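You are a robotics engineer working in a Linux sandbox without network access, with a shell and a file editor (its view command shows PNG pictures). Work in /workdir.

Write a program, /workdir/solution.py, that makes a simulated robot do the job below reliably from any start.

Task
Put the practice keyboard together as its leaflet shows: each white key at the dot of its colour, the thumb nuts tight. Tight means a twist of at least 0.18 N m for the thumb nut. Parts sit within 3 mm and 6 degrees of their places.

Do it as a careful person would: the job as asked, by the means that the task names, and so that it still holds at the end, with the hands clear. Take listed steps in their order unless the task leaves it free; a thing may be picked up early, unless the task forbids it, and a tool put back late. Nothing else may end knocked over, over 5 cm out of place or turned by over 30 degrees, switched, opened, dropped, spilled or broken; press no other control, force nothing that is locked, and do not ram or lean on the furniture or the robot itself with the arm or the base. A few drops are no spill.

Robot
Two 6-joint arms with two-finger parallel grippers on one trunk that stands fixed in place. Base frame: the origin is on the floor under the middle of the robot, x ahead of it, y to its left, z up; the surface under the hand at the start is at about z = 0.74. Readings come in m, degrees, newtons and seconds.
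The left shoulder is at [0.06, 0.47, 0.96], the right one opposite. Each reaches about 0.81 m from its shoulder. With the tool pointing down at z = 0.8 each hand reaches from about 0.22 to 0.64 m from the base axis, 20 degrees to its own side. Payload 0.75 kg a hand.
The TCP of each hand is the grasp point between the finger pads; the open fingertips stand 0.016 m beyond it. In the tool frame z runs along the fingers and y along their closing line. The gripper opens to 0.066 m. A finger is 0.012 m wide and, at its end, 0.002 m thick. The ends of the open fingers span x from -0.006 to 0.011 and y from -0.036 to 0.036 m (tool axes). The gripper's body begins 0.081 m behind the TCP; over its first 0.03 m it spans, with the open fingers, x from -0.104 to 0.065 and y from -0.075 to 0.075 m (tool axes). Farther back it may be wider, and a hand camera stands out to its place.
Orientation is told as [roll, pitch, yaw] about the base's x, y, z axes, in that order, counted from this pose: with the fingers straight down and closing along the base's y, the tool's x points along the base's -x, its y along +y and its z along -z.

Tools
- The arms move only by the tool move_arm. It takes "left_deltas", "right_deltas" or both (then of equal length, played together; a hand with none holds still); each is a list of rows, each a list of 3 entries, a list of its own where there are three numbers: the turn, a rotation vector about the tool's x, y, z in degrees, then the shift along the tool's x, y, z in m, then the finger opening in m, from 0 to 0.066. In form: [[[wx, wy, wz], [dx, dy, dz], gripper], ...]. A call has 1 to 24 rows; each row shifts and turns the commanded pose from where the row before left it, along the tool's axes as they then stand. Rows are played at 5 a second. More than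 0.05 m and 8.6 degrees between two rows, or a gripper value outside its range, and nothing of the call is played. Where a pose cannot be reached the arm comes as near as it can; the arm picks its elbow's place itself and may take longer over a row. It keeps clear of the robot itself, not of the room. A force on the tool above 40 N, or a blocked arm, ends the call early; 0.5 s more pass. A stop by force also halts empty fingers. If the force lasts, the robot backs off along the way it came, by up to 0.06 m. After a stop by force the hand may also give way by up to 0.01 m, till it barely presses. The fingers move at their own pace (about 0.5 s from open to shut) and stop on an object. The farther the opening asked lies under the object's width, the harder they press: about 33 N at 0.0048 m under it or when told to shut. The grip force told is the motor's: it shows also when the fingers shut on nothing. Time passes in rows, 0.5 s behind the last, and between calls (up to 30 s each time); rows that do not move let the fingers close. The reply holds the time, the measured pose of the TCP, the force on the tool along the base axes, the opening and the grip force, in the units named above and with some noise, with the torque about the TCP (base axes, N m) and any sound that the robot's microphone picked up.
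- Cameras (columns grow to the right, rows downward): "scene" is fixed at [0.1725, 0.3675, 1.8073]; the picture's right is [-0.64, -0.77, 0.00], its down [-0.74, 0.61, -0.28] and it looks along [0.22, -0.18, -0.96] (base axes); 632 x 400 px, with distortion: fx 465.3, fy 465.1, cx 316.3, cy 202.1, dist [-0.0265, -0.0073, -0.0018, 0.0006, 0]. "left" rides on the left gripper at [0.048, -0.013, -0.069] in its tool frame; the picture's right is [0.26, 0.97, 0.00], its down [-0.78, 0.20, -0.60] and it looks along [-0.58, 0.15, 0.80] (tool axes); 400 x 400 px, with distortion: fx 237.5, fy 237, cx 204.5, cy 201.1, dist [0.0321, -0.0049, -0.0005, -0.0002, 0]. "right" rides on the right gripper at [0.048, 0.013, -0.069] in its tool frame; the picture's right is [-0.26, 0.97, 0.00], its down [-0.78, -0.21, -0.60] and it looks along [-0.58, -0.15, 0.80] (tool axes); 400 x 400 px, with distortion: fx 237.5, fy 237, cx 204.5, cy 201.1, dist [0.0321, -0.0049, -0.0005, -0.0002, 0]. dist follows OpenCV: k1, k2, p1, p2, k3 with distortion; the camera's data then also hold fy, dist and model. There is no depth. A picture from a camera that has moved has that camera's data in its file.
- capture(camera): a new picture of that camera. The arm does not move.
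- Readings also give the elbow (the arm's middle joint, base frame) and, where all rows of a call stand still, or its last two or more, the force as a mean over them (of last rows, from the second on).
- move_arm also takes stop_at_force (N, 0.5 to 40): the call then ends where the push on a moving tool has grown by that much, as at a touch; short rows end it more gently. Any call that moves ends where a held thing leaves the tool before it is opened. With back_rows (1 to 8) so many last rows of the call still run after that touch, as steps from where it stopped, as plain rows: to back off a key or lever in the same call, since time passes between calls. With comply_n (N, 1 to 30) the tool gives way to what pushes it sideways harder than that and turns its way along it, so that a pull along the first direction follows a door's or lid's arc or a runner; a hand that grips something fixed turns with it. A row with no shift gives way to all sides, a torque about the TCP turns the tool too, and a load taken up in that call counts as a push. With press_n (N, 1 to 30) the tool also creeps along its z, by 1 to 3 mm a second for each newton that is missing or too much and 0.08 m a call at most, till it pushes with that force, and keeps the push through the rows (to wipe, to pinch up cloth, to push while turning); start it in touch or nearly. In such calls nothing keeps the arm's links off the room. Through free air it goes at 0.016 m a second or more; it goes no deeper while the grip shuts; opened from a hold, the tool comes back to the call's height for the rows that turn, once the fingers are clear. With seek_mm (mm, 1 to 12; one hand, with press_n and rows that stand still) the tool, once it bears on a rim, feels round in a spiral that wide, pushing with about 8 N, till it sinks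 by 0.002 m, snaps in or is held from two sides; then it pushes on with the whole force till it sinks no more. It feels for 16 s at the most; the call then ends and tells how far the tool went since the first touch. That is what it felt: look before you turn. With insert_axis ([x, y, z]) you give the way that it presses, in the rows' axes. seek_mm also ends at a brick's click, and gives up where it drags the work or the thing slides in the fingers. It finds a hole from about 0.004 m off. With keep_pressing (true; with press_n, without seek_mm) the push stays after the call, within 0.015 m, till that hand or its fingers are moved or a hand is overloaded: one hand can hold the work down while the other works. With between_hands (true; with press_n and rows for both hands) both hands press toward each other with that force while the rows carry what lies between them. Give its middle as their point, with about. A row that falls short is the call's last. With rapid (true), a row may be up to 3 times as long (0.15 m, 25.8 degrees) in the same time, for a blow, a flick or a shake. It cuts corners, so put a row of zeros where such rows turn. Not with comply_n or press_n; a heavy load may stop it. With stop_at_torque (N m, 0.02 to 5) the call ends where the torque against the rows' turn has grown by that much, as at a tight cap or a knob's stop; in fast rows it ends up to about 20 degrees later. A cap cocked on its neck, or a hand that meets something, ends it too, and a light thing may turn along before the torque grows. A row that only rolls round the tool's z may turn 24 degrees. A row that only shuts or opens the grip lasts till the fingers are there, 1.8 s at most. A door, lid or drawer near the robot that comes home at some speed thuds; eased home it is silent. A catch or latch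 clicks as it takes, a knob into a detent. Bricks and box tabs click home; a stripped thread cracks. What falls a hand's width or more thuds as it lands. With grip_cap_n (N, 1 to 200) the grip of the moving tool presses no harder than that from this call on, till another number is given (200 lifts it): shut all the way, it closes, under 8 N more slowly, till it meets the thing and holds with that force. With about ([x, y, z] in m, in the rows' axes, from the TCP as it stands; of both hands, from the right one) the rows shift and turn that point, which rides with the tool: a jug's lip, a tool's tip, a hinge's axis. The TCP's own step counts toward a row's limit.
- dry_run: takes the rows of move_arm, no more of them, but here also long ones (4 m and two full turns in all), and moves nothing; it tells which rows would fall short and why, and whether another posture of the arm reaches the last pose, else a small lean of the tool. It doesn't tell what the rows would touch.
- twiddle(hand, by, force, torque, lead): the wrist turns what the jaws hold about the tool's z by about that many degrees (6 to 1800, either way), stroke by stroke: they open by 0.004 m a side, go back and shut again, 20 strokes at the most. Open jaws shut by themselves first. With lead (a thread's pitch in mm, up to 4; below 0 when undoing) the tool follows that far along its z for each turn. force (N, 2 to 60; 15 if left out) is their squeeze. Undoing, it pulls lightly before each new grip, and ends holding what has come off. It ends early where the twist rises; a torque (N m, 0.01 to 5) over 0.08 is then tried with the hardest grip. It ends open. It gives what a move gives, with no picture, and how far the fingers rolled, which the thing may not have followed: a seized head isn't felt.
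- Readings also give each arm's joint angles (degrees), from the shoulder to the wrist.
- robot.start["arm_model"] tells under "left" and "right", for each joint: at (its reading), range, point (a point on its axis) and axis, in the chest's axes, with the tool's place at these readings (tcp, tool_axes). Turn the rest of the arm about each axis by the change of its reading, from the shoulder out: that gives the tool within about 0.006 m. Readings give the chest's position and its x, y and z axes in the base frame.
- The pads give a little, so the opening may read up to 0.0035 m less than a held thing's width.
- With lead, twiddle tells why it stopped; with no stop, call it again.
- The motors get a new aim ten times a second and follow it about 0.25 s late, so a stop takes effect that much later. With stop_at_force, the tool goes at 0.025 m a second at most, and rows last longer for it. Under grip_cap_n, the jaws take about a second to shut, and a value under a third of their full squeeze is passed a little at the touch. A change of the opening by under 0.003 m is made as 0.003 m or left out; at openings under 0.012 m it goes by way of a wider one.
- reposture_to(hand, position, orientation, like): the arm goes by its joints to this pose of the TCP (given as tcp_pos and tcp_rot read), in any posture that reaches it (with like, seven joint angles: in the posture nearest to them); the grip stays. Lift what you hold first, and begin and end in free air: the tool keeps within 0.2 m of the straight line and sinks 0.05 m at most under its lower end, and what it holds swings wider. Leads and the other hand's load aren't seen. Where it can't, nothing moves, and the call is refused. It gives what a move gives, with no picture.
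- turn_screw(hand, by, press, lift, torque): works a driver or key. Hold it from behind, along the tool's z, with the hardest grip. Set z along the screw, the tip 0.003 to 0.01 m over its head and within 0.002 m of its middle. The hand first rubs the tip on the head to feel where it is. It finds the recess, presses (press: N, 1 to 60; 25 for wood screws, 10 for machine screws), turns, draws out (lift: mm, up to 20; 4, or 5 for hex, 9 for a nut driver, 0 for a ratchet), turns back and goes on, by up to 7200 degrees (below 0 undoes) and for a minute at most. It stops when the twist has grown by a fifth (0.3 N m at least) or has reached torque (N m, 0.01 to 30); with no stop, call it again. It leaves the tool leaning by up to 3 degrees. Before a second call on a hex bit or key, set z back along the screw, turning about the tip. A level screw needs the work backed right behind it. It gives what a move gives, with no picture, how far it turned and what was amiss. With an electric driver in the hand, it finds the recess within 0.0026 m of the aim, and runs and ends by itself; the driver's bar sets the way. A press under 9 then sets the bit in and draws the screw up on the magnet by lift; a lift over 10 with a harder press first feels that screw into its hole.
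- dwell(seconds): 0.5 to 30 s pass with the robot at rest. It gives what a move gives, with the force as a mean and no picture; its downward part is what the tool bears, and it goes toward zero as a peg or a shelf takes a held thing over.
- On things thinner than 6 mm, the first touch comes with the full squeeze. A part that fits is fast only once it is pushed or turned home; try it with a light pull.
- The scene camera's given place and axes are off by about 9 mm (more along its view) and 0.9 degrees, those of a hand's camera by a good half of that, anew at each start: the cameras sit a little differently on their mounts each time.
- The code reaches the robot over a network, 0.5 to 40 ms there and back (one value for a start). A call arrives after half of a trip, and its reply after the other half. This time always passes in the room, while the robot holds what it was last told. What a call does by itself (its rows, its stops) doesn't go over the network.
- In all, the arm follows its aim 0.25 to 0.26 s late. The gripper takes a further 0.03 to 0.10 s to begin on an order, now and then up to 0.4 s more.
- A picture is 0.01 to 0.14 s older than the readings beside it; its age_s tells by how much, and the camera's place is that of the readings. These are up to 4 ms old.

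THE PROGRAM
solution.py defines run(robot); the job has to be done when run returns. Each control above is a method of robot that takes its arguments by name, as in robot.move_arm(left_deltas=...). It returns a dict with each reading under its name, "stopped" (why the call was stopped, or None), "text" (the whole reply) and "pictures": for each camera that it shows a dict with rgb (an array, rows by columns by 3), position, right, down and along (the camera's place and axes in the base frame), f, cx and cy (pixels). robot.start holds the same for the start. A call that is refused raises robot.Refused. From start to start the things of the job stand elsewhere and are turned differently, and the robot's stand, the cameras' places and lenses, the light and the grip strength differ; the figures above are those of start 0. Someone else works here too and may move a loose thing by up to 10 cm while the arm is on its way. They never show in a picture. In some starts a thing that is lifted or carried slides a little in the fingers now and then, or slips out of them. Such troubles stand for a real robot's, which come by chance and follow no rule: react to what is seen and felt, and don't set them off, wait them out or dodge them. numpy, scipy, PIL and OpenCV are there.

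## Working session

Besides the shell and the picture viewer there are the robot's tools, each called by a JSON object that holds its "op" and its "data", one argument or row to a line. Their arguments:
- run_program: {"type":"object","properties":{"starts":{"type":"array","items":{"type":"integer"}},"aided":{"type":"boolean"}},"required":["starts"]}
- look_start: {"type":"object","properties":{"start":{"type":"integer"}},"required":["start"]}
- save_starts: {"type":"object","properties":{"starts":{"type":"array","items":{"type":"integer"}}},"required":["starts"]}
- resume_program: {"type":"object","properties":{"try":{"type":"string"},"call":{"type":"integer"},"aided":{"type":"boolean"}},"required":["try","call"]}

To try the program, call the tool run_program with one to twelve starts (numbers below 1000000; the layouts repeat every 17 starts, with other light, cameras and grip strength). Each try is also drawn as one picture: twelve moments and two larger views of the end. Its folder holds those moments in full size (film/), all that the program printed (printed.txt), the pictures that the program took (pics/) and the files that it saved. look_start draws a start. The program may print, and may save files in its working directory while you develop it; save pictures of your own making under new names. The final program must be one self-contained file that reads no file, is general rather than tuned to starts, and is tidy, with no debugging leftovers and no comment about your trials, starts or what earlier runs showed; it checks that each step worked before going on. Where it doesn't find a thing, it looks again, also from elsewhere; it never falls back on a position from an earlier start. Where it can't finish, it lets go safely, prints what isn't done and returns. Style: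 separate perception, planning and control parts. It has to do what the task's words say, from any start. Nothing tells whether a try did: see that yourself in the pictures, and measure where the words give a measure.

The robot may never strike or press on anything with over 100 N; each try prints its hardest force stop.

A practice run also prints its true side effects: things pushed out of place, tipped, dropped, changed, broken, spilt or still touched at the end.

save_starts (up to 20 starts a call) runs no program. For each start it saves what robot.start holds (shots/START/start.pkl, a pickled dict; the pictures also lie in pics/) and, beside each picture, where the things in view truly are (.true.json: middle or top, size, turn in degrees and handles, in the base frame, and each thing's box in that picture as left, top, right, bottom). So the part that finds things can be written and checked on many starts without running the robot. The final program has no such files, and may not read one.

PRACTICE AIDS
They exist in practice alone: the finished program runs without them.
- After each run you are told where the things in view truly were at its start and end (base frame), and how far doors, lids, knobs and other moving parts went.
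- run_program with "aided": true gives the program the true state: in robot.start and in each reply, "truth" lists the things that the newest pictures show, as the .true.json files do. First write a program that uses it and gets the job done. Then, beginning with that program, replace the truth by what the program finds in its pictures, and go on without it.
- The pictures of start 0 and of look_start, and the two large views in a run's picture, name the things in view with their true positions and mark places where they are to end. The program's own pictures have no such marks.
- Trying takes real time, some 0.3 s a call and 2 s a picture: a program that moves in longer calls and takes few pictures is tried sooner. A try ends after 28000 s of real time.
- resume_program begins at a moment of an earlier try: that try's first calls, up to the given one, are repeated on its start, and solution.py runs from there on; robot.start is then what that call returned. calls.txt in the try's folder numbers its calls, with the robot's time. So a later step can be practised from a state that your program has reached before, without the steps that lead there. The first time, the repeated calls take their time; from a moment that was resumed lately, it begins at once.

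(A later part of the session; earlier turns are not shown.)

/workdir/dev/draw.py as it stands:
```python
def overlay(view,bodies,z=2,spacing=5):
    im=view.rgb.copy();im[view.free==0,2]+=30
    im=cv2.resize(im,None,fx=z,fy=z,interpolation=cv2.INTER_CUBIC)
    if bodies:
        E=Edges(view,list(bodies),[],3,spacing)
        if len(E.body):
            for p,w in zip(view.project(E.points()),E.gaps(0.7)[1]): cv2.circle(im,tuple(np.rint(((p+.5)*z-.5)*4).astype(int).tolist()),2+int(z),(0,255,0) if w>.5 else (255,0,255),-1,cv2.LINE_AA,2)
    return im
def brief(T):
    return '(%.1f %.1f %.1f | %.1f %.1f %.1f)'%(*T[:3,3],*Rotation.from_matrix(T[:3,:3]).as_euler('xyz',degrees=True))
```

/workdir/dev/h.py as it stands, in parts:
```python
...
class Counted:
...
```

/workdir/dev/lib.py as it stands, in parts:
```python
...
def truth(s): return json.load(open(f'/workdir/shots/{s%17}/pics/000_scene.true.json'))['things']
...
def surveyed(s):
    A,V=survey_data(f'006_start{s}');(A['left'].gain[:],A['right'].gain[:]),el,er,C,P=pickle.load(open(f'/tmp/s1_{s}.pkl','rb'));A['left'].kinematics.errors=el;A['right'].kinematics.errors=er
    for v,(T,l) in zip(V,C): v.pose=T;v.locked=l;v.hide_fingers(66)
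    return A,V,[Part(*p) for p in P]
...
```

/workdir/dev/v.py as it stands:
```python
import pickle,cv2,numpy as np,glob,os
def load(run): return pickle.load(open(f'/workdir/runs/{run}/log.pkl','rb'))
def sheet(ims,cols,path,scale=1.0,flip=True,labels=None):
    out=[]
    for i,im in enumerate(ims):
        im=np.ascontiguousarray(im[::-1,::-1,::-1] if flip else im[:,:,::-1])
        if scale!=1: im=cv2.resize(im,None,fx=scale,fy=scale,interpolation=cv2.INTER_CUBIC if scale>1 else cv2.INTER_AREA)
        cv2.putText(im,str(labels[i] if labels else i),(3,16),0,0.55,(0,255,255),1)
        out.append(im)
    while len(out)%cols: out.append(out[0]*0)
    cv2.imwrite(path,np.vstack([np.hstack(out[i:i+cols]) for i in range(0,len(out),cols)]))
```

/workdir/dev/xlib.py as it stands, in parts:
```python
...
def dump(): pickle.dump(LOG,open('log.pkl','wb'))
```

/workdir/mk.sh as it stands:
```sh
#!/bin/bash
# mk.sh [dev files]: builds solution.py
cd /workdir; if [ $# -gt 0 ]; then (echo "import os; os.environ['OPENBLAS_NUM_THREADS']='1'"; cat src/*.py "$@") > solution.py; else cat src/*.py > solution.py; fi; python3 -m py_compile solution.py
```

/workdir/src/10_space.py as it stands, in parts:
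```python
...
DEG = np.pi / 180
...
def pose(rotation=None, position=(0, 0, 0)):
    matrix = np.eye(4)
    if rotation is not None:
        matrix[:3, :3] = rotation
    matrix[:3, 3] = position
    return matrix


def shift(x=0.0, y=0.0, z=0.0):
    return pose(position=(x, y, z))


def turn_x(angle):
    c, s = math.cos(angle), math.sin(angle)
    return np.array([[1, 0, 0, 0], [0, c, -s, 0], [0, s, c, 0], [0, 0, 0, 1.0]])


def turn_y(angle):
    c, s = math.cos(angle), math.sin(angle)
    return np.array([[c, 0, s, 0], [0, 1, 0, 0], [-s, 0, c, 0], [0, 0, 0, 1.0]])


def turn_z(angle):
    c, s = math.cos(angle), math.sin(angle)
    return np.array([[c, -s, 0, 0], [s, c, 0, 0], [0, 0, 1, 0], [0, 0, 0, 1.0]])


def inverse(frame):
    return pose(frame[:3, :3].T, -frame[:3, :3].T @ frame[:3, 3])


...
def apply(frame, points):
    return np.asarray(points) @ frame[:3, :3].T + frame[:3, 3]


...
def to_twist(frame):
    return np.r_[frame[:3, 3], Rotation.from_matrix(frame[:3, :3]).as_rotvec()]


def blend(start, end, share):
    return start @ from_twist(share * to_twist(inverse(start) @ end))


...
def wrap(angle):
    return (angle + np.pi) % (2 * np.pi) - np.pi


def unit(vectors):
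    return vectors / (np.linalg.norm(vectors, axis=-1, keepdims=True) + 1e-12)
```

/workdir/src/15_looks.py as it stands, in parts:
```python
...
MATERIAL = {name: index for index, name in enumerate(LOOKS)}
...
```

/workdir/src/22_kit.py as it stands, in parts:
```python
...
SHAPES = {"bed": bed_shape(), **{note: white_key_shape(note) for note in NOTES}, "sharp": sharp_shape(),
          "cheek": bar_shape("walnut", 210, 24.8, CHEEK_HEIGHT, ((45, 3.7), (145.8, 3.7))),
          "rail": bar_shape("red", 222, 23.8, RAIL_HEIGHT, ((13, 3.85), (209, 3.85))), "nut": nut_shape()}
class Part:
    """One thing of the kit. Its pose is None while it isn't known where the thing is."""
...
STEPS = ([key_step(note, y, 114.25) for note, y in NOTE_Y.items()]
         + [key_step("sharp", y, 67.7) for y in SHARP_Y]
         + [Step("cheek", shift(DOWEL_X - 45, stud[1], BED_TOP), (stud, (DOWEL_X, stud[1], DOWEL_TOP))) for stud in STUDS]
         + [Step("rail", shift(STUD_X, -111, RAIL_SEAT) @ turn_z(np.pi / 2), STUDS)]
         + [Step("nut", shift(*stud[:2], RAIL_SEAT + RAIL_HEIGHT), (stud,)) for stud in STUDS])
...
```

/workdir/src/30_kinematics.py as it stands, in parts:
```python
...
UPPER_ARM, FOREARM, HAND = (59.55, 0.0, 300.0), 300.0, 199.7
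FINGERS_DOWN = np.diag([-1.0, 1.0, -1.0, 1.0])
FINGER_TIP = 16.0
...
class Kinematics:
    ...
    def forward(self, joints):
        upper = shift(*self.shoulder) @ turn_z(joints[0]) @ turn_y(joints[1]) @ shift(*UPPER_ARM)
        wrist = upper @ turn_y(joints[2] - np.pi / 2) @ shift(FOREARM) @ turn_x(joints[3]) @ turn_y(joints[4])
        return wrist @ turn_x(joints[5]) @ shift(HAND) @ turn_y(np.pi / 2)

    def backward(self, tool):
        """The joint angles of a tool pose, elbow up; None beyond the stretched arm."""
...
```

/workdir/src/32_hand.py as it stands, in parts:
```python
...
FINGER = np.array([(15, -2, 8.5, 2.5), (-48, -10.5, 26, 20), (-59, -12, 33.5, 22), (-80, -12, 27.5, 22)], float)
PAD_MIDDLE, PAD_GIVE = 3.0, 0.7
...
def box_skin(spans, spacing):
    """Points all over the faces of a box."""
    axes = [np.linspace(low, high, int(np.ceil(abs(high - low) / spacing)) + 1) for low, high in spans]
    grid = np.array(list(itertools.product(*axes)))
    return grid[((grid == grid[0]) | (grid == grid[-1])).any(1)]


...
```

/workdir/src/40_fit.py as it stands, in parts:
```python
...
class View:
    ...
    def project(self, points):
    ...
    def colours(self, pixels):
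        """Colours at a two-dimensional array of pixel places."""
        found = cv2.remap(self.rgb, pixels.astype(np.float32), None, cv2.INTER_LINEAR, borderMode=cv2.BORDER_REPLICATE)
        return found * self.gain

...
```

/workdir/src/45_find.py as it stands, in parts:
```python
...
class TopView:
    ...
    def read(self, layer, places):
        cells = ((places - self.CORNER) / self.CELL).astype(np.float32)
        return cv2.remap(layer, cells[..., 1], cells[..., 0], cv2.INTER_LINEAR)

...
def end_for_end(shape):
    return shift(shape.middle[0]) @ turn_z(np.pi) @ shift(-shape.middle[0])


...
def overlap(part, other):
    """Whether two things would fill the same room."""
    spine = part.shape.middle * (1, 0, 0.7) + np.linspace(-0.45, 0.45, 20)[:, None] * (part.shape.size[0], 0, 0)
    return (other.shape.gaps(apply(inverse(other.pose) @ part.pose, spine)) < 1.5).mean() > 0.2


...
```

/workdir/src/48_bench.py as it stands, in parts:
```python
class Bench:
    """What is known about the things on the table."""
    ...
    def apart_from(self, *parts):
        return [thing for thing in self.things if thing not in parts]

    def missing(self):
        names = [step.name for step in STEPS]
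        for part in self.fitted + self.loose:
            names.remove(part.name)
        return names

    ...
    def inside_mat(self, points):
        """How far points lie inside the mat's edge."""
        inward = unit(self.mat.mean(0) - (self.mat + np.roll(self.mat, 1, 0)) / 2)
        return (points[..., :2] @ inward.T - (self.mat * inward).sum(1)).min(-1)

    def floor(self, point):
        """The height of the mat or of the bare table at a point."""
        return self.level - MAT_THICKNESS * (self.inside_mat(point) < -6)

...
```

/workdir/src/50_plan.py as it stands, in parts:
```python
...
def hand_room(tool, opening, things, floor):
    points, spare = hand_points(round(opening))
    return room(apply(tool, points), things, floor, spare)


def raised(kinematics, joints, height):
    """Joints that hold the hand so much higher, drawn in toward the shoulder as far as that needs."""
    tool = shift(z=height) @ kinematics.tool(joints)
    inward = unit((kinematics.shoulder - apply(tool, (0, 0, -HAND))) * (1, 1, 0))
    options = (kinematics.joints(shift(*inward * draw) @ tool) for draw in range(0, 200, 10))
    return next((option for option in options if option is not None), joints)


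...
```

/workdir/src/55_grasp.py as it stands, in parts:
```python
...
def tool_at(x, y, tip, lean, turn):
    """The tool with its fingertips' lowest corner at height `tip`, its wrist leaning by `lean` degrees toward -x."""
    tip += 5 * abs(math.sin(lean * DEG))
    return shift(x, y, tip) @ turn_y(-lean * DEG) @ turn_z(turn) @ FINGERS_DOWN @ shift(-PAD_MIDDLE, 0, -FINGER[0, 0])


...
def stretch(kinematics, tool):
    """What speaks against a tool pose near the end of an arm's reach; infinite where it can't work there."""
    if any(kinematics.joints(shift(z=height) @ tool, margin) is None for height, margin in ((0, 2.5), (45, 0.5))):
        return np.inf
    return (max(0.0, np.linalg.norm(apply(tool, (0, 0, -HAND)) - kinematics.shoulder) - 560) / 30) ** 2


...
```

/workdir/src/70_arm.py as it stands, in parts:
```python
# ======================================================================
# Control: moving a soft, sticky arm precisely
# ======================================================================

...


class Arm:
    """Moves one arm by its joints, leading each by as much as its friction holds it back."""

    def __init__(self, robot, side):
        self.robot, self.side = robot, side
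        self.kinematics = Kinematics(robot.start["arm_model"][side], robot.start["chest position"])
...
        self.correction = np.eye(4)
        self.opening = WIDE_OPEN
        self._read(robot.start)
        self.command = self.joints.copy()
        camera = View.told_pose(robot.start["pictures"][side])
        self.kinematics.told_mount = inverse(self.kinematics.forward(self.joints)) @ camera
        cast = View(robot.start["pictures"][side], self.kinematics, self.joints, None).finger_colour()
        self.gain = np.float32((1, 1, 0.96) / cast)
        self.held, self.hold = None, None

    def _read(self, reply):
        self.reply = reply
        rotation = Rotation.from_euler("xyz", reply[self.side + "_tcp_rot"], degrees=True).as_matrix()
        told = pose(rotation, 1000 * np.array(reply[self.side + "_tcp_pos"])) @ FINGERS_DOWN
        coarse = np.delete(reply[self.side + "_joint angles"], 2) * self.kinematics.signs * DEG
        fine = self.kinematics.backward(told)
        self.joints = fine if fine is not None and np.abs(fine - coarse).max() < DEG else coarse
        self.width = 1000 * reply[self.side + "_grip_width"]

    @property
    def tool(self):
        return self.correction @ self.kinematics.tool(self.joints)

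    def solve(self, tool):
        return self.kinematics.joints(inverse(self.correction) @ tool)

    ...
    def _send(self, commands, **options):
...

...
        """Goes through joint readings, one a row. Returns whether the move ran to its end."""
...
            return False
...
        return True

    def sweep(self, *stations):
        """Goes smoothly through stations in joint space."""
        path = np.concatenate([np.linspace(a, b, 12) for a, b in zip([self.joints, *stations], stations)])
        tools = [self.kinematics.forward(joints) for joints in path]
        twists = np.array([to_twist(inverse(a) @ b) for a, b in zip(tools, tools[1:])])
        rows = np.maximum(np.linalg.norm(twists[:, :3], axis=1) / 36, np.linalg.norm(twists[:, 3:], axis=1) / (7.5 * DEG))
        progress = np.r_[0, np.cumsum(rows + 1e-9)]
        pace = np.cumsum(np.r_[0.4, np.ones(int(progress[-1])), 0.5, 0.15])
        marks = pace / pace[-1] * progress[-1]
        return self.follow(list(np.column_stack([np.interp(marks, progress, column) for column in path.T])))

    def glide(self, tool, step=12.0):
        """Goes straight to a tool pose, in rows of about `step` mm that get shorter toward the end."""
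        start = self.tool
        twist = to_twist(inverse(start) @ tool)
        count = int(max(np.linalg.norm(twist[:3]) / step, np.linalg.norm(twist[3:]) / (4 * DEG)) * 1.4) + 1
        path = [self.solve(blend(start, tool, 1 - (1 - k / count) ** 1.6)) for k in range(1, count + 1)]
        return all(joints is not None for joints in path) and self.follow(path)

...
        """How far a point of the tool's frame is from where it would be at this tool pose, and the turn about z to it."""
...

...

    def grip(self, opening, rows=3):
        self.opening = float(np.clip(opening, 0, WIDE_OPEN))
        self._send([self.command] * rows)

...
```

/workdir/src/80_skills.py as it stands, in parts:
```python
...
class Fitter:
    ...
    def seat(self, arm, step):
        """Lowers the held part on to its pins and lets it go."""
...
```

```bash
cd /workdir && python3 - <<'EOF'
import re
p='src/70_arm.py';s=open(p).read()
s=s.replace('''class Arm:
''','''# How far each joint's friction lets it lag behind its command.
PLAY = np.array([0.1, 1.05, 0.3, 0.1, 0.15, 0.15]) * DEG


class Arm:
''',1)
s=re.sub(r"        self.lead = .*\n","        self.offset = np.array([0, -0.3, 0, 0, 0, 0]) * DEG\n",s,1)
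a=s.index('    def follow(');b=s.index('    def sweep(')
s=s[:a]+'''    def follow(self, path, driven=np.ones(6, bool)):
        """Goes through joint readings, one a row. Returns whether the move ran to its end."""
        leads = self.offset + PLAY * np.clip(np.diff([self.joints, *path], axis=0) / (0.05 * DEG), -1, 1)
        commands = [self.joints + leads[0]] * (len(path) > 1) + list(path + leads)
        if not self._send([np.where(driven, command, self.command) for command in commands]):
            return False
        self.offset += 0.5 * driven * np.clip(path[-1] - self.joints, -0.6 * DEG, 0.6 * DEG)
        return True

'''+s[b:]
a=s.index('    def trim(');b=s.index('    def grip(')
s=s[:a]+'''    def nudge(self, tool, point, rows=1):
        """Takes a point of the tool's frame to its aim, and sets the heading, without the wrist's two jerky joints."""
        driven, joints = np.array([1, 1, 1, 0, 0, 1], bool), self.joints.copy()
        for _ in range(2):
            misses = [self.miss(tool, point, joints + change) for change in 1e-3 * np.eye(7, 6, -1)[np.r_[True, driven]]]
            joints[driven] += 1e-3 * np.linalg.solve((misses[0] - misses[1:]).T, misses[0])
        return self.follow(list(np.linspace(self.joints, joints, rows + 1)[1:]), driven)

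'''+s[b:]
a=s.index('    def miss(');b=s.index('    def nudge(')
s=s[:a]+'''    def miss(self, tool, point, joints=None):
        """How far a point of the tool's frame is from where it would be at this tool pose, and the turn about z to it."""
        now = self.tool if joints is None else self.correction @ self.kinematics.tool(joints)
        return np.r_[apply(tool, point) - apply(now, point), to_twist(tool @ inverse(now))[5]]

'''+s[b:]
open(p,'w').write(s)
EOF
sed -i "s/'gain','lead'/'gain','offset'/" dev/h.py
cat > dev/x7.py <<'EOF'
def run(robot):
    robot=Counted(robot);arms=[Arm(robot,'left'),Arm(robot,'right')];L=[]
    rng=np.random.default_rng(int(robot.start['left_tcp_pos'][0]*1e4));a=arms[0];arms[1].sweep(arms[1].parked);K=a.kinematics
    for t in range(36):
        while True:
            key=shift(rng.uniform(380,480),rng.uniform(20,330),870)@turn_z(rng.normal()*.1);hold=inverse(tool_at(0,0,8,rng.choice([12,24,35]),np.pi));T=key@inverse(hold)
            if stretch(K,T)<1.5: break
        V=t%3;P=apply(hold,(32,0,0));P2=apply(hold,(95,0,0));M=apply(hold,(50,0,0));rec=[]
        def note(z): rec.append(np.r_[a.miss(shift(z=z)@T,P)[:3],a.miss(shift(z=z)@T,P2)[1],to_twist(T@inverse(a.tool))[3:]/DEG,a.offset/DEG])
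        a.sweep(raised(K,K.joints(T),40));a.glide(shift(z=18)@T);note(18);a.glide(shift(z=8)@T);note(8)
        for z in(5,3,2,1,-2,-5,-8):
            if V==0: a.follow([a.solve(shift(z=z)@T)])
            if V==1: a.nudge(shift(z=z)@T,M)
            if V==2: a.nudge(shift(z=z)@T,M,3)
            note(z)
        L.append((V,np.array(rec)));a.glide(shift(z=40)@T)
    pickle.dump(L,open('dyn.pkl','wb'))
EOF
cat > dev/d4.py <<'EOF'
import pickle,glob,sys,numpy as np
np.set_printoptions(precision=2,suppress=True,linewidth=200)
L=sum([pickle.load(open(f,'rb')) for f in glob.glob(f'/workdir/runs/{sys.argv[1]}_*/dyn.pkl')],[])
for V in sorted({v for v,_ in L}):
    A=np.array([r for v,r in L if v==V]);print('V',V,len(A))
    for k,n in enumerate(('x','y','z','y2','roll','pitch','yaw')): print(n.ljust(6),np.sqrt((A[:,:,k]**2).mean(0)),'max',np.abs(A[:,:,k]).max(0).round(1))
EOF
./mk.sh dev/h.py dev/x7.py
```

```text
<stdin>:10: DeprecationWarning: 'count' is passed as positional argument
```

{"op": "run_program", "data": {
  "starts": [0,3]
}}

```text
start 0: the program ran to its end; ended at 470 s after 398 calls; force stops 0; side effects: none; picture: runs/010_start0/film.png
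truly, at the start (base frame, m): key bed middle [0.427, 0.189, 0.791], turned -90.0 degrees; do key middle [0.436, 0.516, 0.758], turned -90.0 degrees; re key middle [0.436, 0.387, 0.758], turned -90.0 degrees; mi key middle [0.435, 0.602, 0.758], turned -90.0 degrees; fa key middle [0.436, 0.344, 0.758], turned -90.0 degrees; sol key middle [0.436, 0.473, 0.758], turned -90.0 degrees; la key middle [0.436, 0.559, 0.758], turned -90.0 degrees; si key middle [0.436, 0.43, 0.758], turned -90.0 degrees; sharp key middle [0.451, 0.037, 0.763], turned -90.0 degrees; sharp key middle [0.451, -0.002, 0.763], turned -90.0 degrees; sharp key middle [0.451, -0.041, 0.763], turned -90.0 degrees; sharp key middle [0.522, -0.08, 0.763], turned -81.0 degrees; sharp key middle [0.451, -0.119, 0.763], turned -90.0 degrees; cheek block middle [0.438, -0.167, 0.767], turned -90.0 degrees; cheek block middle [0.317, -0.216, 0.767], turned -90.0 degrees; key stop rail middle [0.237, 0.36, 0.757], turned 86.0 degrees
truly, at the end (base frame, m): key bed middle [0.427, 0.189, 0.791], turned -90.0 degrees; do key middle [0.436, 0.516, 0.758], turned -90.0 degrees; re key middle [0.436, 0.387, 0.758], turned -90.0 degrees; mi key middle [0.435, 0.602, 0.758], turned -90.0 degrees; fa key middle [0.436, 0.344, 0.758], turned -90.0 degrees; sol key middle [0.436, 0.473, 0.758], turned -90.0 degrees; la key middle [0.436, 0.559, 0.758], turned -90.0 degrees; si key middle [0.436, 0.43, 0.758], turned -90.0 degrees; sharp key middle [0.451, 0.037, 0.763], turned -90.0 degrees; sharp key middle [0.451, -0.002, 0.763], turned -90.0 degrees; sharp key middle [0.451, -0.041, 0.763], turned -90.0 degrees; sharp key middle [0.522, -0.08, 0.763], turned -81.0 degrees; sharp key middle [0.451, -0.119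, 0.763], turned -90.0 degrees; cheek block middle [0.438, -0.167, 0.767], turned -90.0 degrees; cheek block middle [0.317, -0.216, 0.767], turned -90.0 degrees; key stop rail middle [0.237, 0.36, 0.757], turned 86.0 degrees

start 3: the program ran to its end; ended at 467 s after 398 calls; force stops 0; side effects: none; picture: runs/010_start3/film.png
truly, at the start (base frame, m): key bed middle [0.448, -0.048, 0.791], turned -92.0 degrees; do key middle [0.468, 0.279, 0.758], turned -92.0 degrees; re key middle [0.464, 0.15, 0.758], turned -92.0 degrees; mi key middle [0.47, 0.365, 0.758], turned -92.0 degrees; fa key middle [0.463, 0.107, 0.758], turned -92.0 degrees; sol key middle [0.466, 0.236, 0.758], turned -92.0 degrees; la key middle [0.446, 0.327, 0.758], turned -90.0 degrees; si key middle [0.465, 0.193, 0.758], turned -92.0 degrees; sharp key middle [0.467, -0.2, 0.763], turned -92.0 degrees; sharp key middle [0.466, -0.239, 0.763], turned -92.0 degrees; sharp key middle [0.465, -0.278, 0.763], turned -92.0 degrees; sharp key middle [0.463, -0.317, 0.763], turned -92.0 degrees; sharp key middle [0.462, -0.356, 0.763], turned -92.0 degrees; cheek block middle [0.421, -0.407, 0.767], turned 90.0 degrees; cheek block middle [0.446, -0.457, 0.767], turned -92.0 degrees; key stop rail middle [0.245, 0.185, 0.757], turned -97.0 degrees
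truly, at the end (base frame, m): key bed middle [0.448, -0.048, 0.791], turned -92.0 degrees; do key middle [0.468, 0.279, 0.758], turned -92.0 degrees; re key middle [0.464, 0.15, 0.758], turned -92.0 degrees; mi key middle [0.47, 0.365, 0.758], turned -92.0 degrees; fa key middle [0.463, 0.107, 0.758], turned -92.0 degrees; sol key middle [0.466, 0.236, 0.758], turned -92.0 degrees; la key middle [0.446, 0.327, 0.758], turned -90.0 degrees; si key middle [0.465, 0.193, 0.758], turned -92.0 degrees; sharp key middle [0.467, -0.2, 0.763], turned -92.0 degrees; sharp key middle [0.466, -0.239, 0.763], turned -92.0 degrees; sharp key middle [0.465, -0.278, 0.763], turned -92.0 degrees; sharp key middle [0.463, -0.317, 0.763], turned -92.0 degrees; sharp key middle [0.462, -0.356, 0.763], turned -92.0 degrees; cheek block middle [0.421, -0.407, 0.767], turned 90.0 degrees; cheek block middle [0.446, -0.457, 0.767], turned -92.0 degrees; key stop rail middle [0.245, 0.185, 0.757], turned -97.0 degrees
```

```bash
cd /workdir && python3 dev/d4.py 010
```

```text
V 0 24
x      [0.67 0.69 0.64 0.6  0.5  0.54 0.51 0.28 0.47] max [1.9 2.  1.3 1.8 1.3 1.1 1.1 0.6 1.3]
y      [1.05 0.8  0.73 0.63 0.73 0.65 0.53 0.57 0.7 ] max [2.4 1.4 1.7 1.6 2.  1.5 1.2 1.4 1.9]
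z      [1.5  0.92 0.66 0.76 0.71 1.22 0.72 0.95 0.81] max [3.4 2.1 1.4 1.7 1.4 2.6 1.9 2.4 1.6]
y2     [1.17 0.93 0.81 0.71 0.85 0.75 0.54 0.6  0.8 ] max [2.7 1.8 1.9 1.4 2.3 1.6 1.3 1.3 2.3]
roll   [0.32 0.22 0.15 0.17 0.21 0.17 0.16 0.16 0.13] max [0.7 0.6 0.3 0.3 0.6 0.4 0.3 0.4 0.3]
pitch  [0.24 0.19 0.15 0.13 0.15 0.15 0.13 0.13 0.11] max [0.5 0.5 0.3 0.2 0.3 0.3 0.2 0.4 0.2]
yaw    [0.19 0.18 0.13 0.15 0.17 0.19 0.14 0.13 0.16] max [0.4 0.4 0.2 0.3 0.3 0.4 0.3 0.3 0.3]
V 1 24
x      [0.89 0.85 0.69 0.59 0.55 0.49 0.55 0.51 0.69] max [2.9 3.2 1.6 1.4 1.1 0.9 1.2 0.9 1.6]
y      [1.   0.86 0.74 0.58 0.74 0.49 0.65 0.59 0.7 ] max [2.6 1.6 1.4 1.3 1.9 1.2 1.5 1.3 1.9]
z      [1.82 1.06 0.83 0.82 1.14 0.68 1.   1.01 0.97] max [4.4 2.9 2.1 1.8 3.2 1.6 2.  3.5 2.7]
y2     [1.17 0.95 0.84 0.66 0.84 0.6  0.71 0.62 0.71] max [3.1 2.1 1.8 1.3 2.1 1.6 1.5 1.5 2.2]
roll   [0.27 0.16 0.23 0.34 0.41 0.45 0.61 0.87 1.06] max [0.7 0.4 0.4 0.7 0.8 0.7 0.9 1.3 1.5]
pitch  [0.28 0.26 0.25 0.35 0.35 0.43 0.65 0.8  1.05] max [0.9 1.  0.5 0.8 0.6 0.7 1.2 1.4 1.7]
yaw    [0.18 0.2  0.2  0.15 0.17 0.16 0.14 0.17 0.17] max [0.5 0.5 0.6 0.3 0.5 0.4 0.3 0.4 0.3]
V 2 24
x      [0.65 0.59 0.68 0.58 0.49 0.41 0.57 0.69 0.68] max [1.3 1.1 1.5 1.2 1.3 1.  1.  1.9 2.1]
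y      [0.87 0.74 0.99 0.71 0.7  0.63 0.63 0.61 0.44] max [1.5 1.8 2.2 2.  1.4 2.2 1.8 1.3 0.8]
z      [1.93 1.1  1.03 0.95 0.8  0.9  1.07 1.06 1.05] max [4.4 2.1 2.5 2.  1.7 2.9 3.3 2.3 2. ]
y2     [0.86 0.75 1.15 0.76 0.72 0.65 0.69 0.81 0.59] max [1.5 1.7 2.5 2.1 1.5 2.1 1.7 2.1 1.3]
roll   [0.29 0.18 0.22 0.25 0.34 0.42 0.55 0.78 0.95] max [0.6 0.4 0.5 0.5 0.6 0.7 0.9 1.2 1.4]
pitch  [0.24 0.17 0.21 0.35 0.47 0.52 0.69 1.   1.17] max [0.4 0.3 0.4 0.7 0.9 0.9 1.2 1.5 1.9]
yaw    [0.16 0.14 0.23 0.17 0.16 0.14 0.18 0.26 0.2 ] max [0.4 0.3 0.6 0.6 0.5 0.3 0.5 0.8 0.4]
```

```bash
cd /workdir
python3 - <<'EOF'
p='src/70_arm.py';s=open(p).read()
a=s.index('    def follow(');b=s.index('    def sweep(')
s=s[:a]+'''    def follow(self, path, touching=False, **options):
        """Goes through joint readings, one a row, and learns from where it ends. Returns whether nothing stopped it.

        A hand that is touching something may be held up by it, so then its height teaches nothing.
        """
        leads = self.offset + PLAY * np.clip(np.diff([self.joints, *path], axis=0) / (0.05 * DEG), -1, 1)
        if not self._send([self.joints + leads[0]] * (len(path) > 1) + list(path + leads), **options):
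            return False
        aim, now = self.kinematics.forward(path[-1]), self.kinematics.forward(self.joints)
        due = self.kinematics.backward(shift(z=now[2, 3] - aim[2, 3]) @ aim) if touching else path[-1]
        if due is not None:
            self.offset += 0.5 * np.clip(wrap(due - self.joints), -0.6 * DEG, 0.6 * DEG)
        return True

    def steer(self, tools, touching=False, **options):
        """Goes through tool poses, one a row."""
        path = [self.solve(tool) for tool in tools]
        if any(joints is None for joints in path) or np.abs(np.diff([self.joints, *path], axis=0)).max() > 40 * DEG:
            return False
        return self.follow(path, touching, **options)

'''+s[b:]
a=s.index('    def glide(');b=s.index('    def grip(')
s=s[:a]+'''    def glide(self, tool, step=12.0, touching=False):
        """Goes straight to a tool pose, in rows of about `step` mm that get shorter toward the end."""
        start = self.tool
        twist = to_twist(inverse(start) @ tool)
        count = int(max(np.linalg.norm(twist[:3]) / step, np.linalg.norm(twist[3:]) / (4 * DEG)) * 1.4) + 1
        return self.steer([blend(start, tool, 1 - (1 - k / count) ** 1.6) for k in range(1, count + 1)], touching)

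    def miss(self, tool):
        """The way from the fingertips to where they would be at this tool pose."""
        return apply(tool, (0, 0, FINGER_TIP)) - apply(self.tool, (0, 0, FINGER_TIP))

    def settle(self, tool, tolerance, tries=4):
        """Goes to a tool pose in free air, again and again till it is there."""
        for _ in range(tries):
            if not self.glide(tool):
                return False
            if np.linalg.norm(self.miss(tool) * (1, 1, 0.6)) < tolerance:
                break
        return np.linalg.norm(self.miss(tool)) < 4

    def lift(self, height, step=12.0):
        """Goes straight up, and in toward the shoulder where the reach ends."""
        start = self.tool
        straight = next((up for up in np.arange(height, 0, -5) if self.solve(shift(z=up) @ start) is not None), 0)
        if straight > 0:
            self.glide(shift(z=straight) @ start, step)
        if straight < height:
            self.sweep(raised(self.kinematics, self.joints, height - straight))

'''+s[b:]
s=s.replace('''                self.command = self.joints.copy()
                return False''','''                self.command, self.offset = self.joints.copy(), np.zeros(6)
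                return False''')
open(p,'w').write(s)

open('src/55_grasp.py','w').write('''

# ======================================================================
# Planning: grasps, and which hand takes a part where
# ======================================================================

# The tool's pose in the part's frame, the width between the pads, and what speaks against it in the air and at a seat.
Grasp = collections.namedtuple("Grasp", "tool width strain blindness")
# One arm takes a part, seen as lying at `start`, and brings it to `goal`: its seat if `final`, else a place to rest.
Move = collections.namedtuple("Move", "cost arm part grasp start goal final")
LEANS = (-30, -15, 0, 12, 24, 35)
NUT_STROKE = 50 * DEG


def tool_at(x, y, tip, lean, turn):
    """The tool with its fingertips' lowest corner at height `tip`, its wrist leaning by `lean` degrees toward -x."""
    tip += 5 * abs(math.sin(lean * DEG))
    return shift(x, y, tip) @ turn_y(-lean * DEG) @ turn_z(turn) @ FINGERS_DOWN @ shift(-PAD_MIDDLE, 0, -FINGER[0, 0])


@functools.lru_cache(maxsize=None)
def grasps(name):
    """The ways to hold an upright part. Those are cheap that lie near its middle and let the camera see a hole."""
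    shape = SHAPES[name]
    if name == "nut":
        return [Grasp(shift(z=10) @ turn_y(-lean * DEG) @ turn_z(np.pi) @ FINGERS_DOWN @ shift(-2 * bool(lean), 0, -9),
                      24, 0.0, abs(lean) / 20 + (lean < 0)) for lean in (0, 10, 18, 26, 35, -10, -18, -26)]
    holes = ((shape.low + shape.high) / 2)[shape.material == MATERIAL["hole"], 0]
    places, width, tip = {"sharp": ((15, 36, 99, 145), 12.5, 9), "cheek": ((70, 88, 108, 120, 175), 24.8, 23),
                          "rail": ((55, 75, 111, 147, 167), 23.8, 4)}.get(name, ((62, 82, 132, 145, 190), 13, 8))
    found = []
    for x, lean, side in itertools.product(places, LEANS, (1, -1)):
        ahead = side * (holes[name == "cheek":] - x) * math.cos(lean * DEG)
        blindness = 3 * (not ((ahead > 14) & (ahead < 44)).any()) + (side * lean - 20) ** 2 / 2500
        found.append(Grasp(tool_at(x, 0, tip, lean, np.pi * (side > 0)), width, ((x - shape.middle[0]) / 60) ** 2, blindness))
    return found


def symmetries(name):
    """The turns that leave a part as it was."""
    if name == "nut":
        return [turn_z(angle * DEG) for angle in range(0, 360, 15)]
    return [np.eye(4)] + [end_for_end(SHAPES[name])] * (name == "rail")


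def stretch(kinematics, tool, rise):
    """What speaks against a tool pose near the end of an arm's reach; infinite where it can't work there."""
    if any(kinematics.joints(shift(z=height) @ tool, margin) is None for height, margin in ((0, 2.5), (rise, 0.5))):
        return np.inf
    return (max(0.0, np.linalg.norm(apply(tool, (0, 0, -HAND)) - kinematics.shoulder) - 555) / 25) ** 2


class Access:
    """What speaks against each grasp of a part at one place, for one arm, and as which of its like poses it is best seen."""

    def __init__(self, arm, name, place, things, floor, gap, rise=45.0, swing=0.0):
        places = [place @ turn for turn in symmetries(name)]
        swings = [turn_z(angle) for angle in {-swing, 0.0, swing}]
        costs = np.zeros((len(places), len(grasps(name))))
        for (row, option), (column, grasp) in itertools.product(enumerate(places), enumerate(grasps(name))):
            tools = [option @ turn @ grasp.tool for turn in swings]
            cost = max(stretch(arm.kinematics, tool, rise) for tool in tools)
            if cost < np.inf:
                clear = min(hand_room(tool, grasp.width + 2 * gap, things, floor) for tool in tools)
                cost += np.inf if clear < -0.5 else max(0.0, 3 - clear) / 3
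            costs[row, column] = cost + 1e-3 * np.linalg.norm(apply(option @ grasp.tool, (-60, 0, -HAND)) - arm.kinematics.shoulder)
        self.arm, self.costs, self.places = arm, costs.min(0), [places[row] for row in costs.argmin(0)]


def resting_access(arm, bench, part, place):
    return Access(arm, part.name, place, bench.apart_from(part), bench.floor(apply(place, part.shape.middle)), 3)


def seat_access(arm, bench, step):
    """Fingers have to stay above the white keys, so a part may have to be let go a little over its seat."""
    drop = {"cheek": 6.5, "rail": 0.0, "nut": 0.0}.get(step.name, 11.5)
    rise = step.pins[0][2] - step.seat[2, 3] - drop + 15
    place = bench.bed.pose @ shift(z=drop) @ step.seat
    return Access(arm, step.name, place, bench.things, bench.level, 2, rise, NUT_STROKE * (step.name == "nut"))


def best_move(part, start, goal, final):
    """The cheapest grasp that suits two accesses of one arm."""
    options = grasps(part.name)
    costs = start.costs + goal.costs + [grasp.strain + final * grasp.blindness for grasp in options]
    best = costs.argmin()
    return Move(costs[best], start.arm, part, options[best], start.places[best], goal.places[best], final)


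def free_places(bench, part, arms, count):
    """Poses on the mat at which a part would lie clear of everything else, near all of these arms."""
    along = unit(bench.mat[1] - bench.mat[0])
    grid = box_skin([*zip(bench.mat.min(0), bench.mat.max(0)), (bench.level, bench.level)], 10)
    distance = np.max([np.linalg.norm((grid - arm.kinematics.shoulder)[:, :2], axis=1) for arm in arms], 0)
    grid, distance = grid[distance < 640], distance[distance < 640]
    middle = part.shape.middle * (1, 1, 0)
    outline = box_skin([*part.shape.bounds.T[:2], (4, 4)], 14) - middle
    options = []
    for angle in math.atan2(along[1], along[0]) + np.arange(1 if part.kind == "nut" else 8) * np.pi / 4:
        points = grid[:, None] + apply(turn_z(angle), outline)
        clear = bench.inside_mat(points).min(1) + 4
        for thing in bench.apart_from(part):
            beyond = np.abs(apply(inverse(thing.pose), points) - thing.shape.middle) - thing.shape.size / 2
            clear = np.minimum(clear, np.linalg.norm(np.maximum(beyond, 0), axis=2).min(1))
        costs = np.maximum(distance, 500) / 30 - np.minimum(clear, 30) / 8
        options += [(costs[k], shift(*grid[k]) @ turn_z(angle)) for k in np.flatnonzero(clear > 11)]
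    chosen = []
    for _, frame in sorted(options, key=lambda option: option[0]):
        if len(chosen) < count and all(np.abs((frame - other)[:2] * (99, 99, 0, 1)).max() > 35 for other in chosen):
            chosen.append(frame)
    return [frame @ shift(*-middle) for frame in chosen]


def cheapest(moves):
    return min((move for move in moves if move.cost < np.inf), key=lambda move: move.cost, default=None)


def next_move(arms, bench, step):
    """The move that brings a part to the step's seat, or else to a place from which one can. None if there is none."""
    seats = [seat_access(arm, bench, step) for arm in arms]
    starts = [(part, resting_access(arm, bench, part, part.pose))
              for part in bench.loose if part.name == step.name for arm in arms]
    moves = [best_move(part, start, seat, True) for part, start in starts for seat in seats if seat.arm is start.arm]
    starts = [(part, start) for part, start in starts if start.costs.min() < np.inf]
    if starts and min(move.cost for move in moves) > 4.5:
        part, start = min(starts, key=lambda entry: (entry[1].costs + [g.strain for g in grasps(step.name)]).min())
        for place in free_places(bench, part, arms, 16):
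            rests = {arm: resting_access(arm, bench, part, place) for arm in arms}
            onward = min(best_move(part, rests[seat.arm], seat, True).cost for seat in seats)
            move = best_move(part, start, rests[start.arm], False)
            moves.append(move._replace(cost=move.cost + onward + 2))
    return cheapest(moves)
''')
EOF
cat > dev/p1.py <<'EOF'
# offline planning test on the truth of all layouts
exec(open('/workdir/dev/lib.py').read())
def world(s):
    S=pickle.load(open(f'/workdir/shots/{s}/start.pkl','rb'))
    class R: start=S
    arms=[Arm(R,'left'),Arm(R,'right')];b=Bench()
    for t in truth(s):
        n=[w for w in t['name'].split() if w in SHAPES]
        if not n: continue
        p=Part(n[0]);c=np.array(t['centre'])*1000
        p.pose=shift(c[0],c[1],749)@turn_z((t['yaw']+90*(p.name!='rail'))*DEG)@shift(*-p.shape.middle*(1,1,0))
        if p.name=='bed': b.bed=p
        else: b.loose.append(p)
    return arms,b
if __name__=='__main__':
  D=pickle.load(open('/workdir/runs/008_start0/state_65.pkl','rb'));M0=apply(inverse(D['bed']),np.c_[D['mat'],np.zeros(4)]);N0=[(n,inverse(D['bed'])@p) for n,p in D['loose']]
  for s in map(int,sys.argv[1:]) if sys.argv[1:] else range(17):
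    arms,b=world(s);B=b.bed.pose@shift(90*(s==7));b.mat=apply(B,M0)[:,:2]
    for n,p in N0[::-1]:
        if n in b.missing() and not any(overlap(Part(n,B@p),o) for o in b.things): b.loose.append(Part(n,B@p))
    out=[];t0=time.time()
    for step in STEPS:
        txt=''
        for k in range(3):
            m=next_move(arms,b,step)
            if m is None:
                txt+='FAIL';p=next((p for p in b.loose if p.name==step.name),None)
            else:
                p=m.part;p.pose=m.goal;g=m.grasp.tool
                txt+=m.arm.side[0].upper()+('%.0f/%.0f%s:%.1f'%(apply(g,(3,0,15))[0],np.degrees(np.arcsin(g[0,2])),'r' if g[0,0]>0 else 'f',m.cost) if m.final and (m.cost>2.2 or step.name in('nut','rail')) else '')
            if m is None or m.final: break
        if p: b.loose.remove(p);p.pose=b.bed.pose@step.seat;b.fitted.append(p)
        out.append(step.name[:2]+'='+txt)
    print(s,' '.join(out),'%.0fs'%(time.time()-t0),flush=True)
EOF
timeout 560 python3 dev/p1.py
```

```text
0 do=L re=L mi=L fa=L so=L la=L si=L sh=L sh=L sh=L sh=RL sh=RL ch=RL ch=RL ra=FAIL nu=L3/0r:0.9 nu=L4/35r:2.9 10s
1 do=L re=L mi=L fa=L so=L la=L si=L sh=L36/35r:2.5 sh=RL sh=RL sh=R36/35r:3.2 sh=RL ch=RL ch=R ra=L167/24r:1.6 nu=L3/18r:1.8 nu=R4/35r:4.1 10s
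2 do=L re=L mi=L fa=L so=L la=L si=L62/35r:2.2 sh=RL sh=RL sh=RL sh=R15/35r:4.3 sh=RL36/35r:2.5 ch=RL ch=R ra=L55/35f:3.0 nu=L4/35r:3.8 nu=FAIL 8s
3 do=L re=L mi=L fa=L so=L62/35r:2.5 la=LR si=LR sh=R sh=R sh=R sh=R sh=R ch=R108/35r:3.5 ch=R ra=L55/35f:3.0 nu=RL4/35r:2.9 nu=R3/0r:0.8 10s
4 do=L re=L mi=L fa=L so=L la=L si=L62/35r:3.8 sh=R36/35r:2.8 sh=R sh=R sh=R sh=R ch=RL ch=R ra=FAIL nu=RL2/10r:1.7 nu=R3/0r:1.0 9s
5 do=L re=L mi=L fa=L so=L la=L si=L sh=L sh=RL sh=RL sh=R15/35r:3.1 sh=R ch=RL ch=R ra=L167/24r:1.6 nu=L3/18r:1.8 nu=R4/35r:4.1 9s
6 do=L re=L mi=L fa=L so=L la=L si=L sh=RL sh=RL sh=R36/35r:2.4 sh=R sh=R ch=RL ch=R ra=L55/-30f:1.9 nu=L4/35r:2.7 nu=R4/35r:3.1 9s
7 do=L re=L mi=L fa=L so=L la=L si=L sh=FAIL sh=FAIL sh=R sh=R sh=R ch=FAIL ch=R ra=L55/24f:2.6 nu=FAIL nu=R2/10r:1.2 4s
8 do=L re=L mi=L fa=L so=L la=L si=L sh=RL sh=R36/35r:2.8 sh=R sh=R sh=R ch=RL ch=R ra=FAIL nu=L4/35r:3.0 nu=R2/10r:1.6 7s
9 do=L re=L mi=L fa=L so=L la=L si=LR sh=R sh=R sh=R sh=R sh=R ch=RL ch=R ra=L167/-15r:2.4 nu=RL3/0r:1.4 nu=R3/0r:0.9 10s
10 do=L re=L mi=L fa=L so=L la=L si=L sh=R15/35r:3.3 sh=R sh=R sh=R sh=R ch=RL ch=R ra=L55/12f:2.4 nu=L4/35r:3.2 nu=R3/0r:0.8 6s
11 do=L re=L mi=L fa=L so=L la=L si=L sh=RL sh=R15/35r:4.3 sh=R sh=R sh=R ch=RL ch=R ra=L55/-30f:1.9 nu=L4/35r:2.7 nu=FAIL 7s
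12 do=L re=L mi=L fa=L so=L la=L si=L sh=RL sh=R36/35r:3.1 sh=R sh=R sh=R ch=RL ch=R ra=L55/-30f:1.7 nu=L4/35r:2.7 nu=R2/10r:1.5 8s
13 do=L re=L mi=L fa=L so=L la=L si=L sh=RL sh=RL sh=RL sh=R15/35r:2.8 sh=RL ch=RL ch=R ra=L167/-15r:2.3 nu=L4/35r:2.7 nu=FAIL 13s
14 do=L re=L mi=L fa=L so=L la=L62/35r:2.4 si=LR sh=RL sh=R15/35r:3.2 sh=R sh=R sh=R ch=RL ch=R ra=L167/-30r:2.8 nu=RL3/18r:2.1 nu=R4/35r:2.6 10s
15 do=L re=L mi=L fa=L so=L la=L si=L sh=L sh=L36/35r:2.3 sh=RL sh=RL sh=RL ch=RL ch=RL ra=L167/24r:1.7 nu=L2/10r:1.4 nu=RL4/35r:3.0 14s
16 do=L re=L mi=L fa=L so=L la=L si=L62/35r:3.0 sh=R15/35r:4.1 sh=R sh=R sh=R sh=R ch=RL ch=R ra=L55/24f:2.5 nu=RL2/10r:1.5 nu=R2/10r:1.5 9s
```

```bash
cd /workdir; cat > /tmp/o.py <<'EOF'
exec(open('/workdir/dev/lib.py').read())
ims=[]
for s in (7,4):
    A,V,P=surveyed(s)
    X,Y=np.meshgrid(np.arange(720,120,-1.5),np.arange(620,-560,-1.5),indexing='ij');pts=np.dstack([X,Y,np.full(X.shape,752)])
    tot=np.zeros(X.shape+(3,));W=np.zeros(X.shape)+1e-12
    for v in V:
        px=v.project(pts).astype(np.float32);w=cv2.remap(v.free,px,None,0)*np.maximum(unit(v.pose[:3,3]-pts)[...,2]-.3,0)**16
        tot+=w[...,None]*v.colours(px);W+=w
    im=np.clip(tot/W[...,None],0,255).astype(np.uint8)[...,::-1].copy()
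    for y in(470,-470): cv2.circle(im,(int((620-y)/1.5),int(660/1.5)),int(585/1.5),(0,255,255),1)
    ims.append(im)
cv2.imwrite('/workdir/pics/a.png',np.hstack(ims))
EOF
python3 /tmp/o.py
```

```text
(no output)
```

View /workdir/pics/a.png

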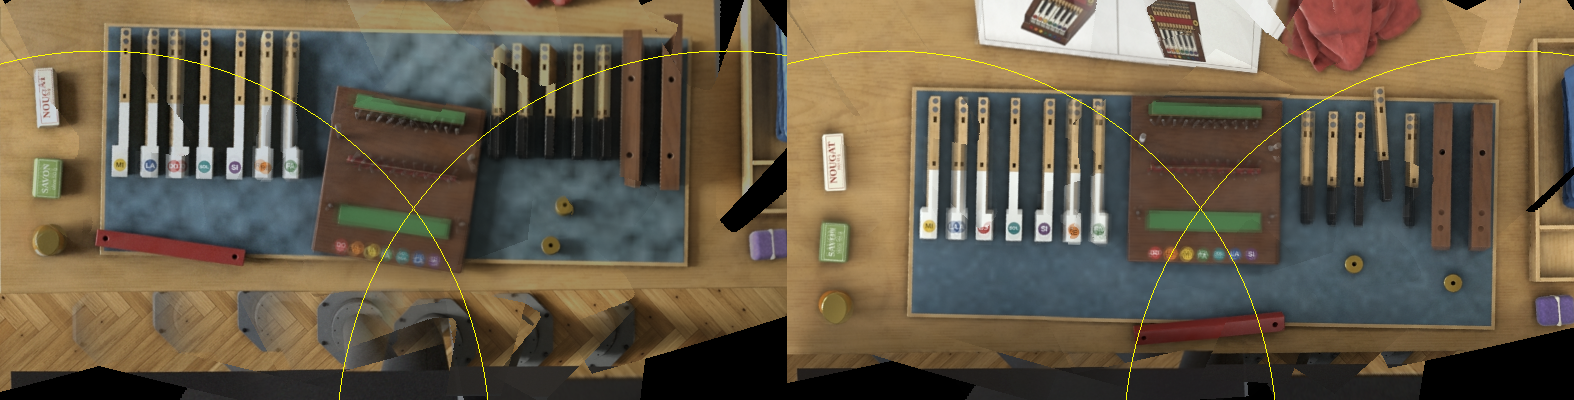

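```bash
cd /workdir && python3 - <<'EOF'
p='src/55_grasp.py';s=open(p).read()
s=s.replace("NUT_STROKE = 50 * DEG","NUT_STROKE = 30 * DEG").replace("(0, 10, 18, 26, 35, -10, -18, -26)","(0, 10, 18, 26, 35, 43, -18, -30)")
a=s.index('class Access');b=s.index('def best_move')
s=s[:a]+'''class Access:
    """What speaks against each grasp of a part for one arm, and at which of some like poses the grasp is best made."""

    def __init__(self, arm, name, places, things, floor, gap, rise=45.0, swing=0.0):
        swings = [turn_z(angle) for angle in {-swing, 0.0, swing}]
        costs = np.zeros((len(places), len(grasps(name))))
        for (row, (place, penalty)), (column, grasp) in itertools.product(enumerate(places), enumerate(grasps(name))):
            tools = [place @ turn @ grasp.tool for turn in swings]
            cost = penalty + max(stretch(arm.kinematics, tool, rise) for tool in tools)
            if cost < np.inf:
                clear = min(hand_room(tool, grasp.width + 2 * gap, things, floor) for tool in tools)
                cost += np.inf if clear < -0.5 else max(0.0, 3 - clear) / 3
            costs[row, column] = cost
        self.arm, self.costs, self.places = arm, costs.min(0), [places[row][0] for row in costs.argmin(0)]


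def resting_access(arm, bench, part, place, rolls=(0,)):
    """Access to a part that lies at a place. With rolls, the fingers may come at it so many degrees askew."""
    middle = shift(*part.shape.middle)
    places = [(place @ turn @ middle @ turn_x(roll * DEG) @ inverse(middle), abs(roll) / 8)
              for turn in symmetries(part.name) for roll in rolls]
    return Access(arm, part.name, places, bench.apart_from(part), bench.floor(apply(place, part.shape.middle)), 3)


def picking_accesses(arms, bench, parts):
    """The arms' accesses to those of some loose parts that they can take, askew only if need be."""
    for rolls in ((0,), (-7, 7, -14, 14, -21, 21, -28, 28)):
        found = [(part, resting_access(arm, bench, part, part.pose, rolls)) for part in parts for arm in arms]
        found = [(part, access) for part, access in found if access.costs.min() < np.inf]
        if found:
            return found
    return []


def seat_access(arm, bench, step):
    """Fingers have to stay above the white keys, so a part may have to be let go a little over its seat."""
    drop = {"cheek": 6.5, "rail": 0.0, "nut": 0.0}.get(step.name, 11.5)
    rise = step.pins[0][2] - step.seat[2, 3] - drop + 15
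    places = [(bench.bed.pose @ shift(z=drop) @ step.seat @ turn, 0) for turn in symmetries(step.name)]
    return Access(arm, step.name, places, bench.things, bench.level, 2, rise, NUT_STROKE * (step.name == "nut"))


'''+s[b:]
s=s.replace('''    return (max(0.0, np.linalg.norm(apply(tool, (0, 0, -HAND)) - kinematics.shoulder) - 555) / 25) ** 2''','''    span = np.linalg.norm(apply(tool, (0, 0, -HAND)) - kinematics.shoulder)
    return (max(0.0, span - 555) / 25) ** 2 + span / 1000''')
s=s.replace("def free_places(bench, part, arms, count):\n    \"\"\"Poses on the mat at which a part would lie clear of everything else, near all of these arms.","def free_places(bench, part, arms):\n    \"\"\"Yields poses on the mat at which a part would lie clear of everything else, first those near all these arms.")
s=s.replace("distance < 640","distance < 750")
a=s.index('    chosen = []\n    for _, frame');b=s.index('def cheapest')
s=s[:a]+'''    frames = np.array([frame for _, frame in sorted(options, key=lambda option: option[0])])
    while len(frames):
        yield frames[0] @ shift(*-middle)
        frames = frames[np.abs((frames - frames[0])[:, :2] * (99, 99, 0, 1)).max((1, 2)) > 25]


'''+s[b:]
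a=s.index('    starts = [(part, resting_access(arm, bench, part, part.pose))')
s=s[:a]+'''    starts = picking_accesses(arms, bench, [part for part in bench.loose if part.name == step.name])
    moves = [best_move(part, start, seat, True) for part, start in starts for seat in seats if seat.arm is start.arm]
    if starts and min(move.cost for move in moves) > 5 and min(seat.costs.min() for seat in seats) < np.inf:
        strains = [grasp.strain for grasp in grasps(step.name)]
        part, start = min(starts, key=lambda entry: (entry[1].costs + strains).min())
        moves += itertools.islice(relays(bench, part, start, seats), 8)
    return cheapest(moves)
'''
s=s.replace('''def next_move(''','''def relays(bench, part, start, seats):
    """Yields moves that lay a part down where one of the arms can take it on to its seat."""
    for place in itertools.islice(free_places(bench, part, [seat.arm for seat in seats]), 120):
        rests = {seat.arm: resting_access(seat.arm, bench, part, place) for seat in seats}
        move = best_move(part, start, rests[start.arm], False)
        cost = move.cost + min(best_move(part, rests[seat.arm], seat, True).cost for seat in seats) + 1
        if cost < np.inf:
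            yield move._replace(cost=cost)


def next_move(''')
open(p,'w').write(s)
p='dev/p1.py';s=open(p).read()
s=s.replace("m.cost>2.2","m.cost>3.5").replace("if n in b.missing() and not any(overlap(Part(n,B@p),o) for o in b.things): b.loose.append(Part(n,B@p))","for dy in(0,-45):\n          if n in b.missing() and not any(overlap(Part(n,B@shift(y=dy)@p),o) for o in b.things): b.loose.append(Part(n,B@shift(y=dy)@p));break")
open(p,'w').write(s)
EOF
timeout 560 python3 dev/p1.py 0 2 4 7 8 11 13
```

```text
0 do=L re=L mi=L fa=L so=L la=L si=L sh=L sh=L sh=L sh=RL sh=RL ch=RL ch=RL ra=L55/0f:3.0 nu=L3/0r:1.0 nu=L4/35r:3.0 9s
2 do=L re=L mi=L fa=L so=L la=L si=L sh=RL sh=RL sh=RL sh=R15/35r:4.4 sh=RL ch=RL ch=R ra=L55/35f:3.0 nu=L5/43r:3.3 nu=R5/43r:4.0 7s
4 do=L re=L mi=L fa=L so=L la=L si=L62/35r:3.8 sh=R sh=R sh=R sh=R sh=R ch=RL ch=R ra=R167/-15r:4.1 nu=RL2/10r:1.5 nu=R3/0r:1.1 10s
7 do=L re=L mi=L fa=L so=L la=L si=L sh=RL15/24r:7.0 sh=RL15/24r:7.0 sh=R sh=R sh=R ch=RL70/35r:7.2 ch=R ra=L55/24f:2.6 nu=RL4/35r:3.0 nu=R2/10r:1.4 13s
8 do=L re=L mi=L fa=L so=L la=L si=L sh=RL sh=R sh=R sh=R sh=R ch=RL ch=R ra=L55/12f:3.9 nu=L4/35r:3.1 nu=R2/10r:1.4 8s
11 do=L re=L mi=L fa=L so=L la=L si=L sh=RL sh=R15/35r:4.3 sh=R sh=R sh=R ch=RL ch=R ra=L55/-30f:1.9 nu=L4/35r:2.8 nu=FAIL 6s
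13 do=L re=L mi=L fa=L so=L la=L si=L sh=RL sh=RL sh=RL sh=R sh=RL ch=RL ch=R ra=L55/12f:2.2 nu=L4/35r:2.8 nu=R5/43r:3.1 8s
```

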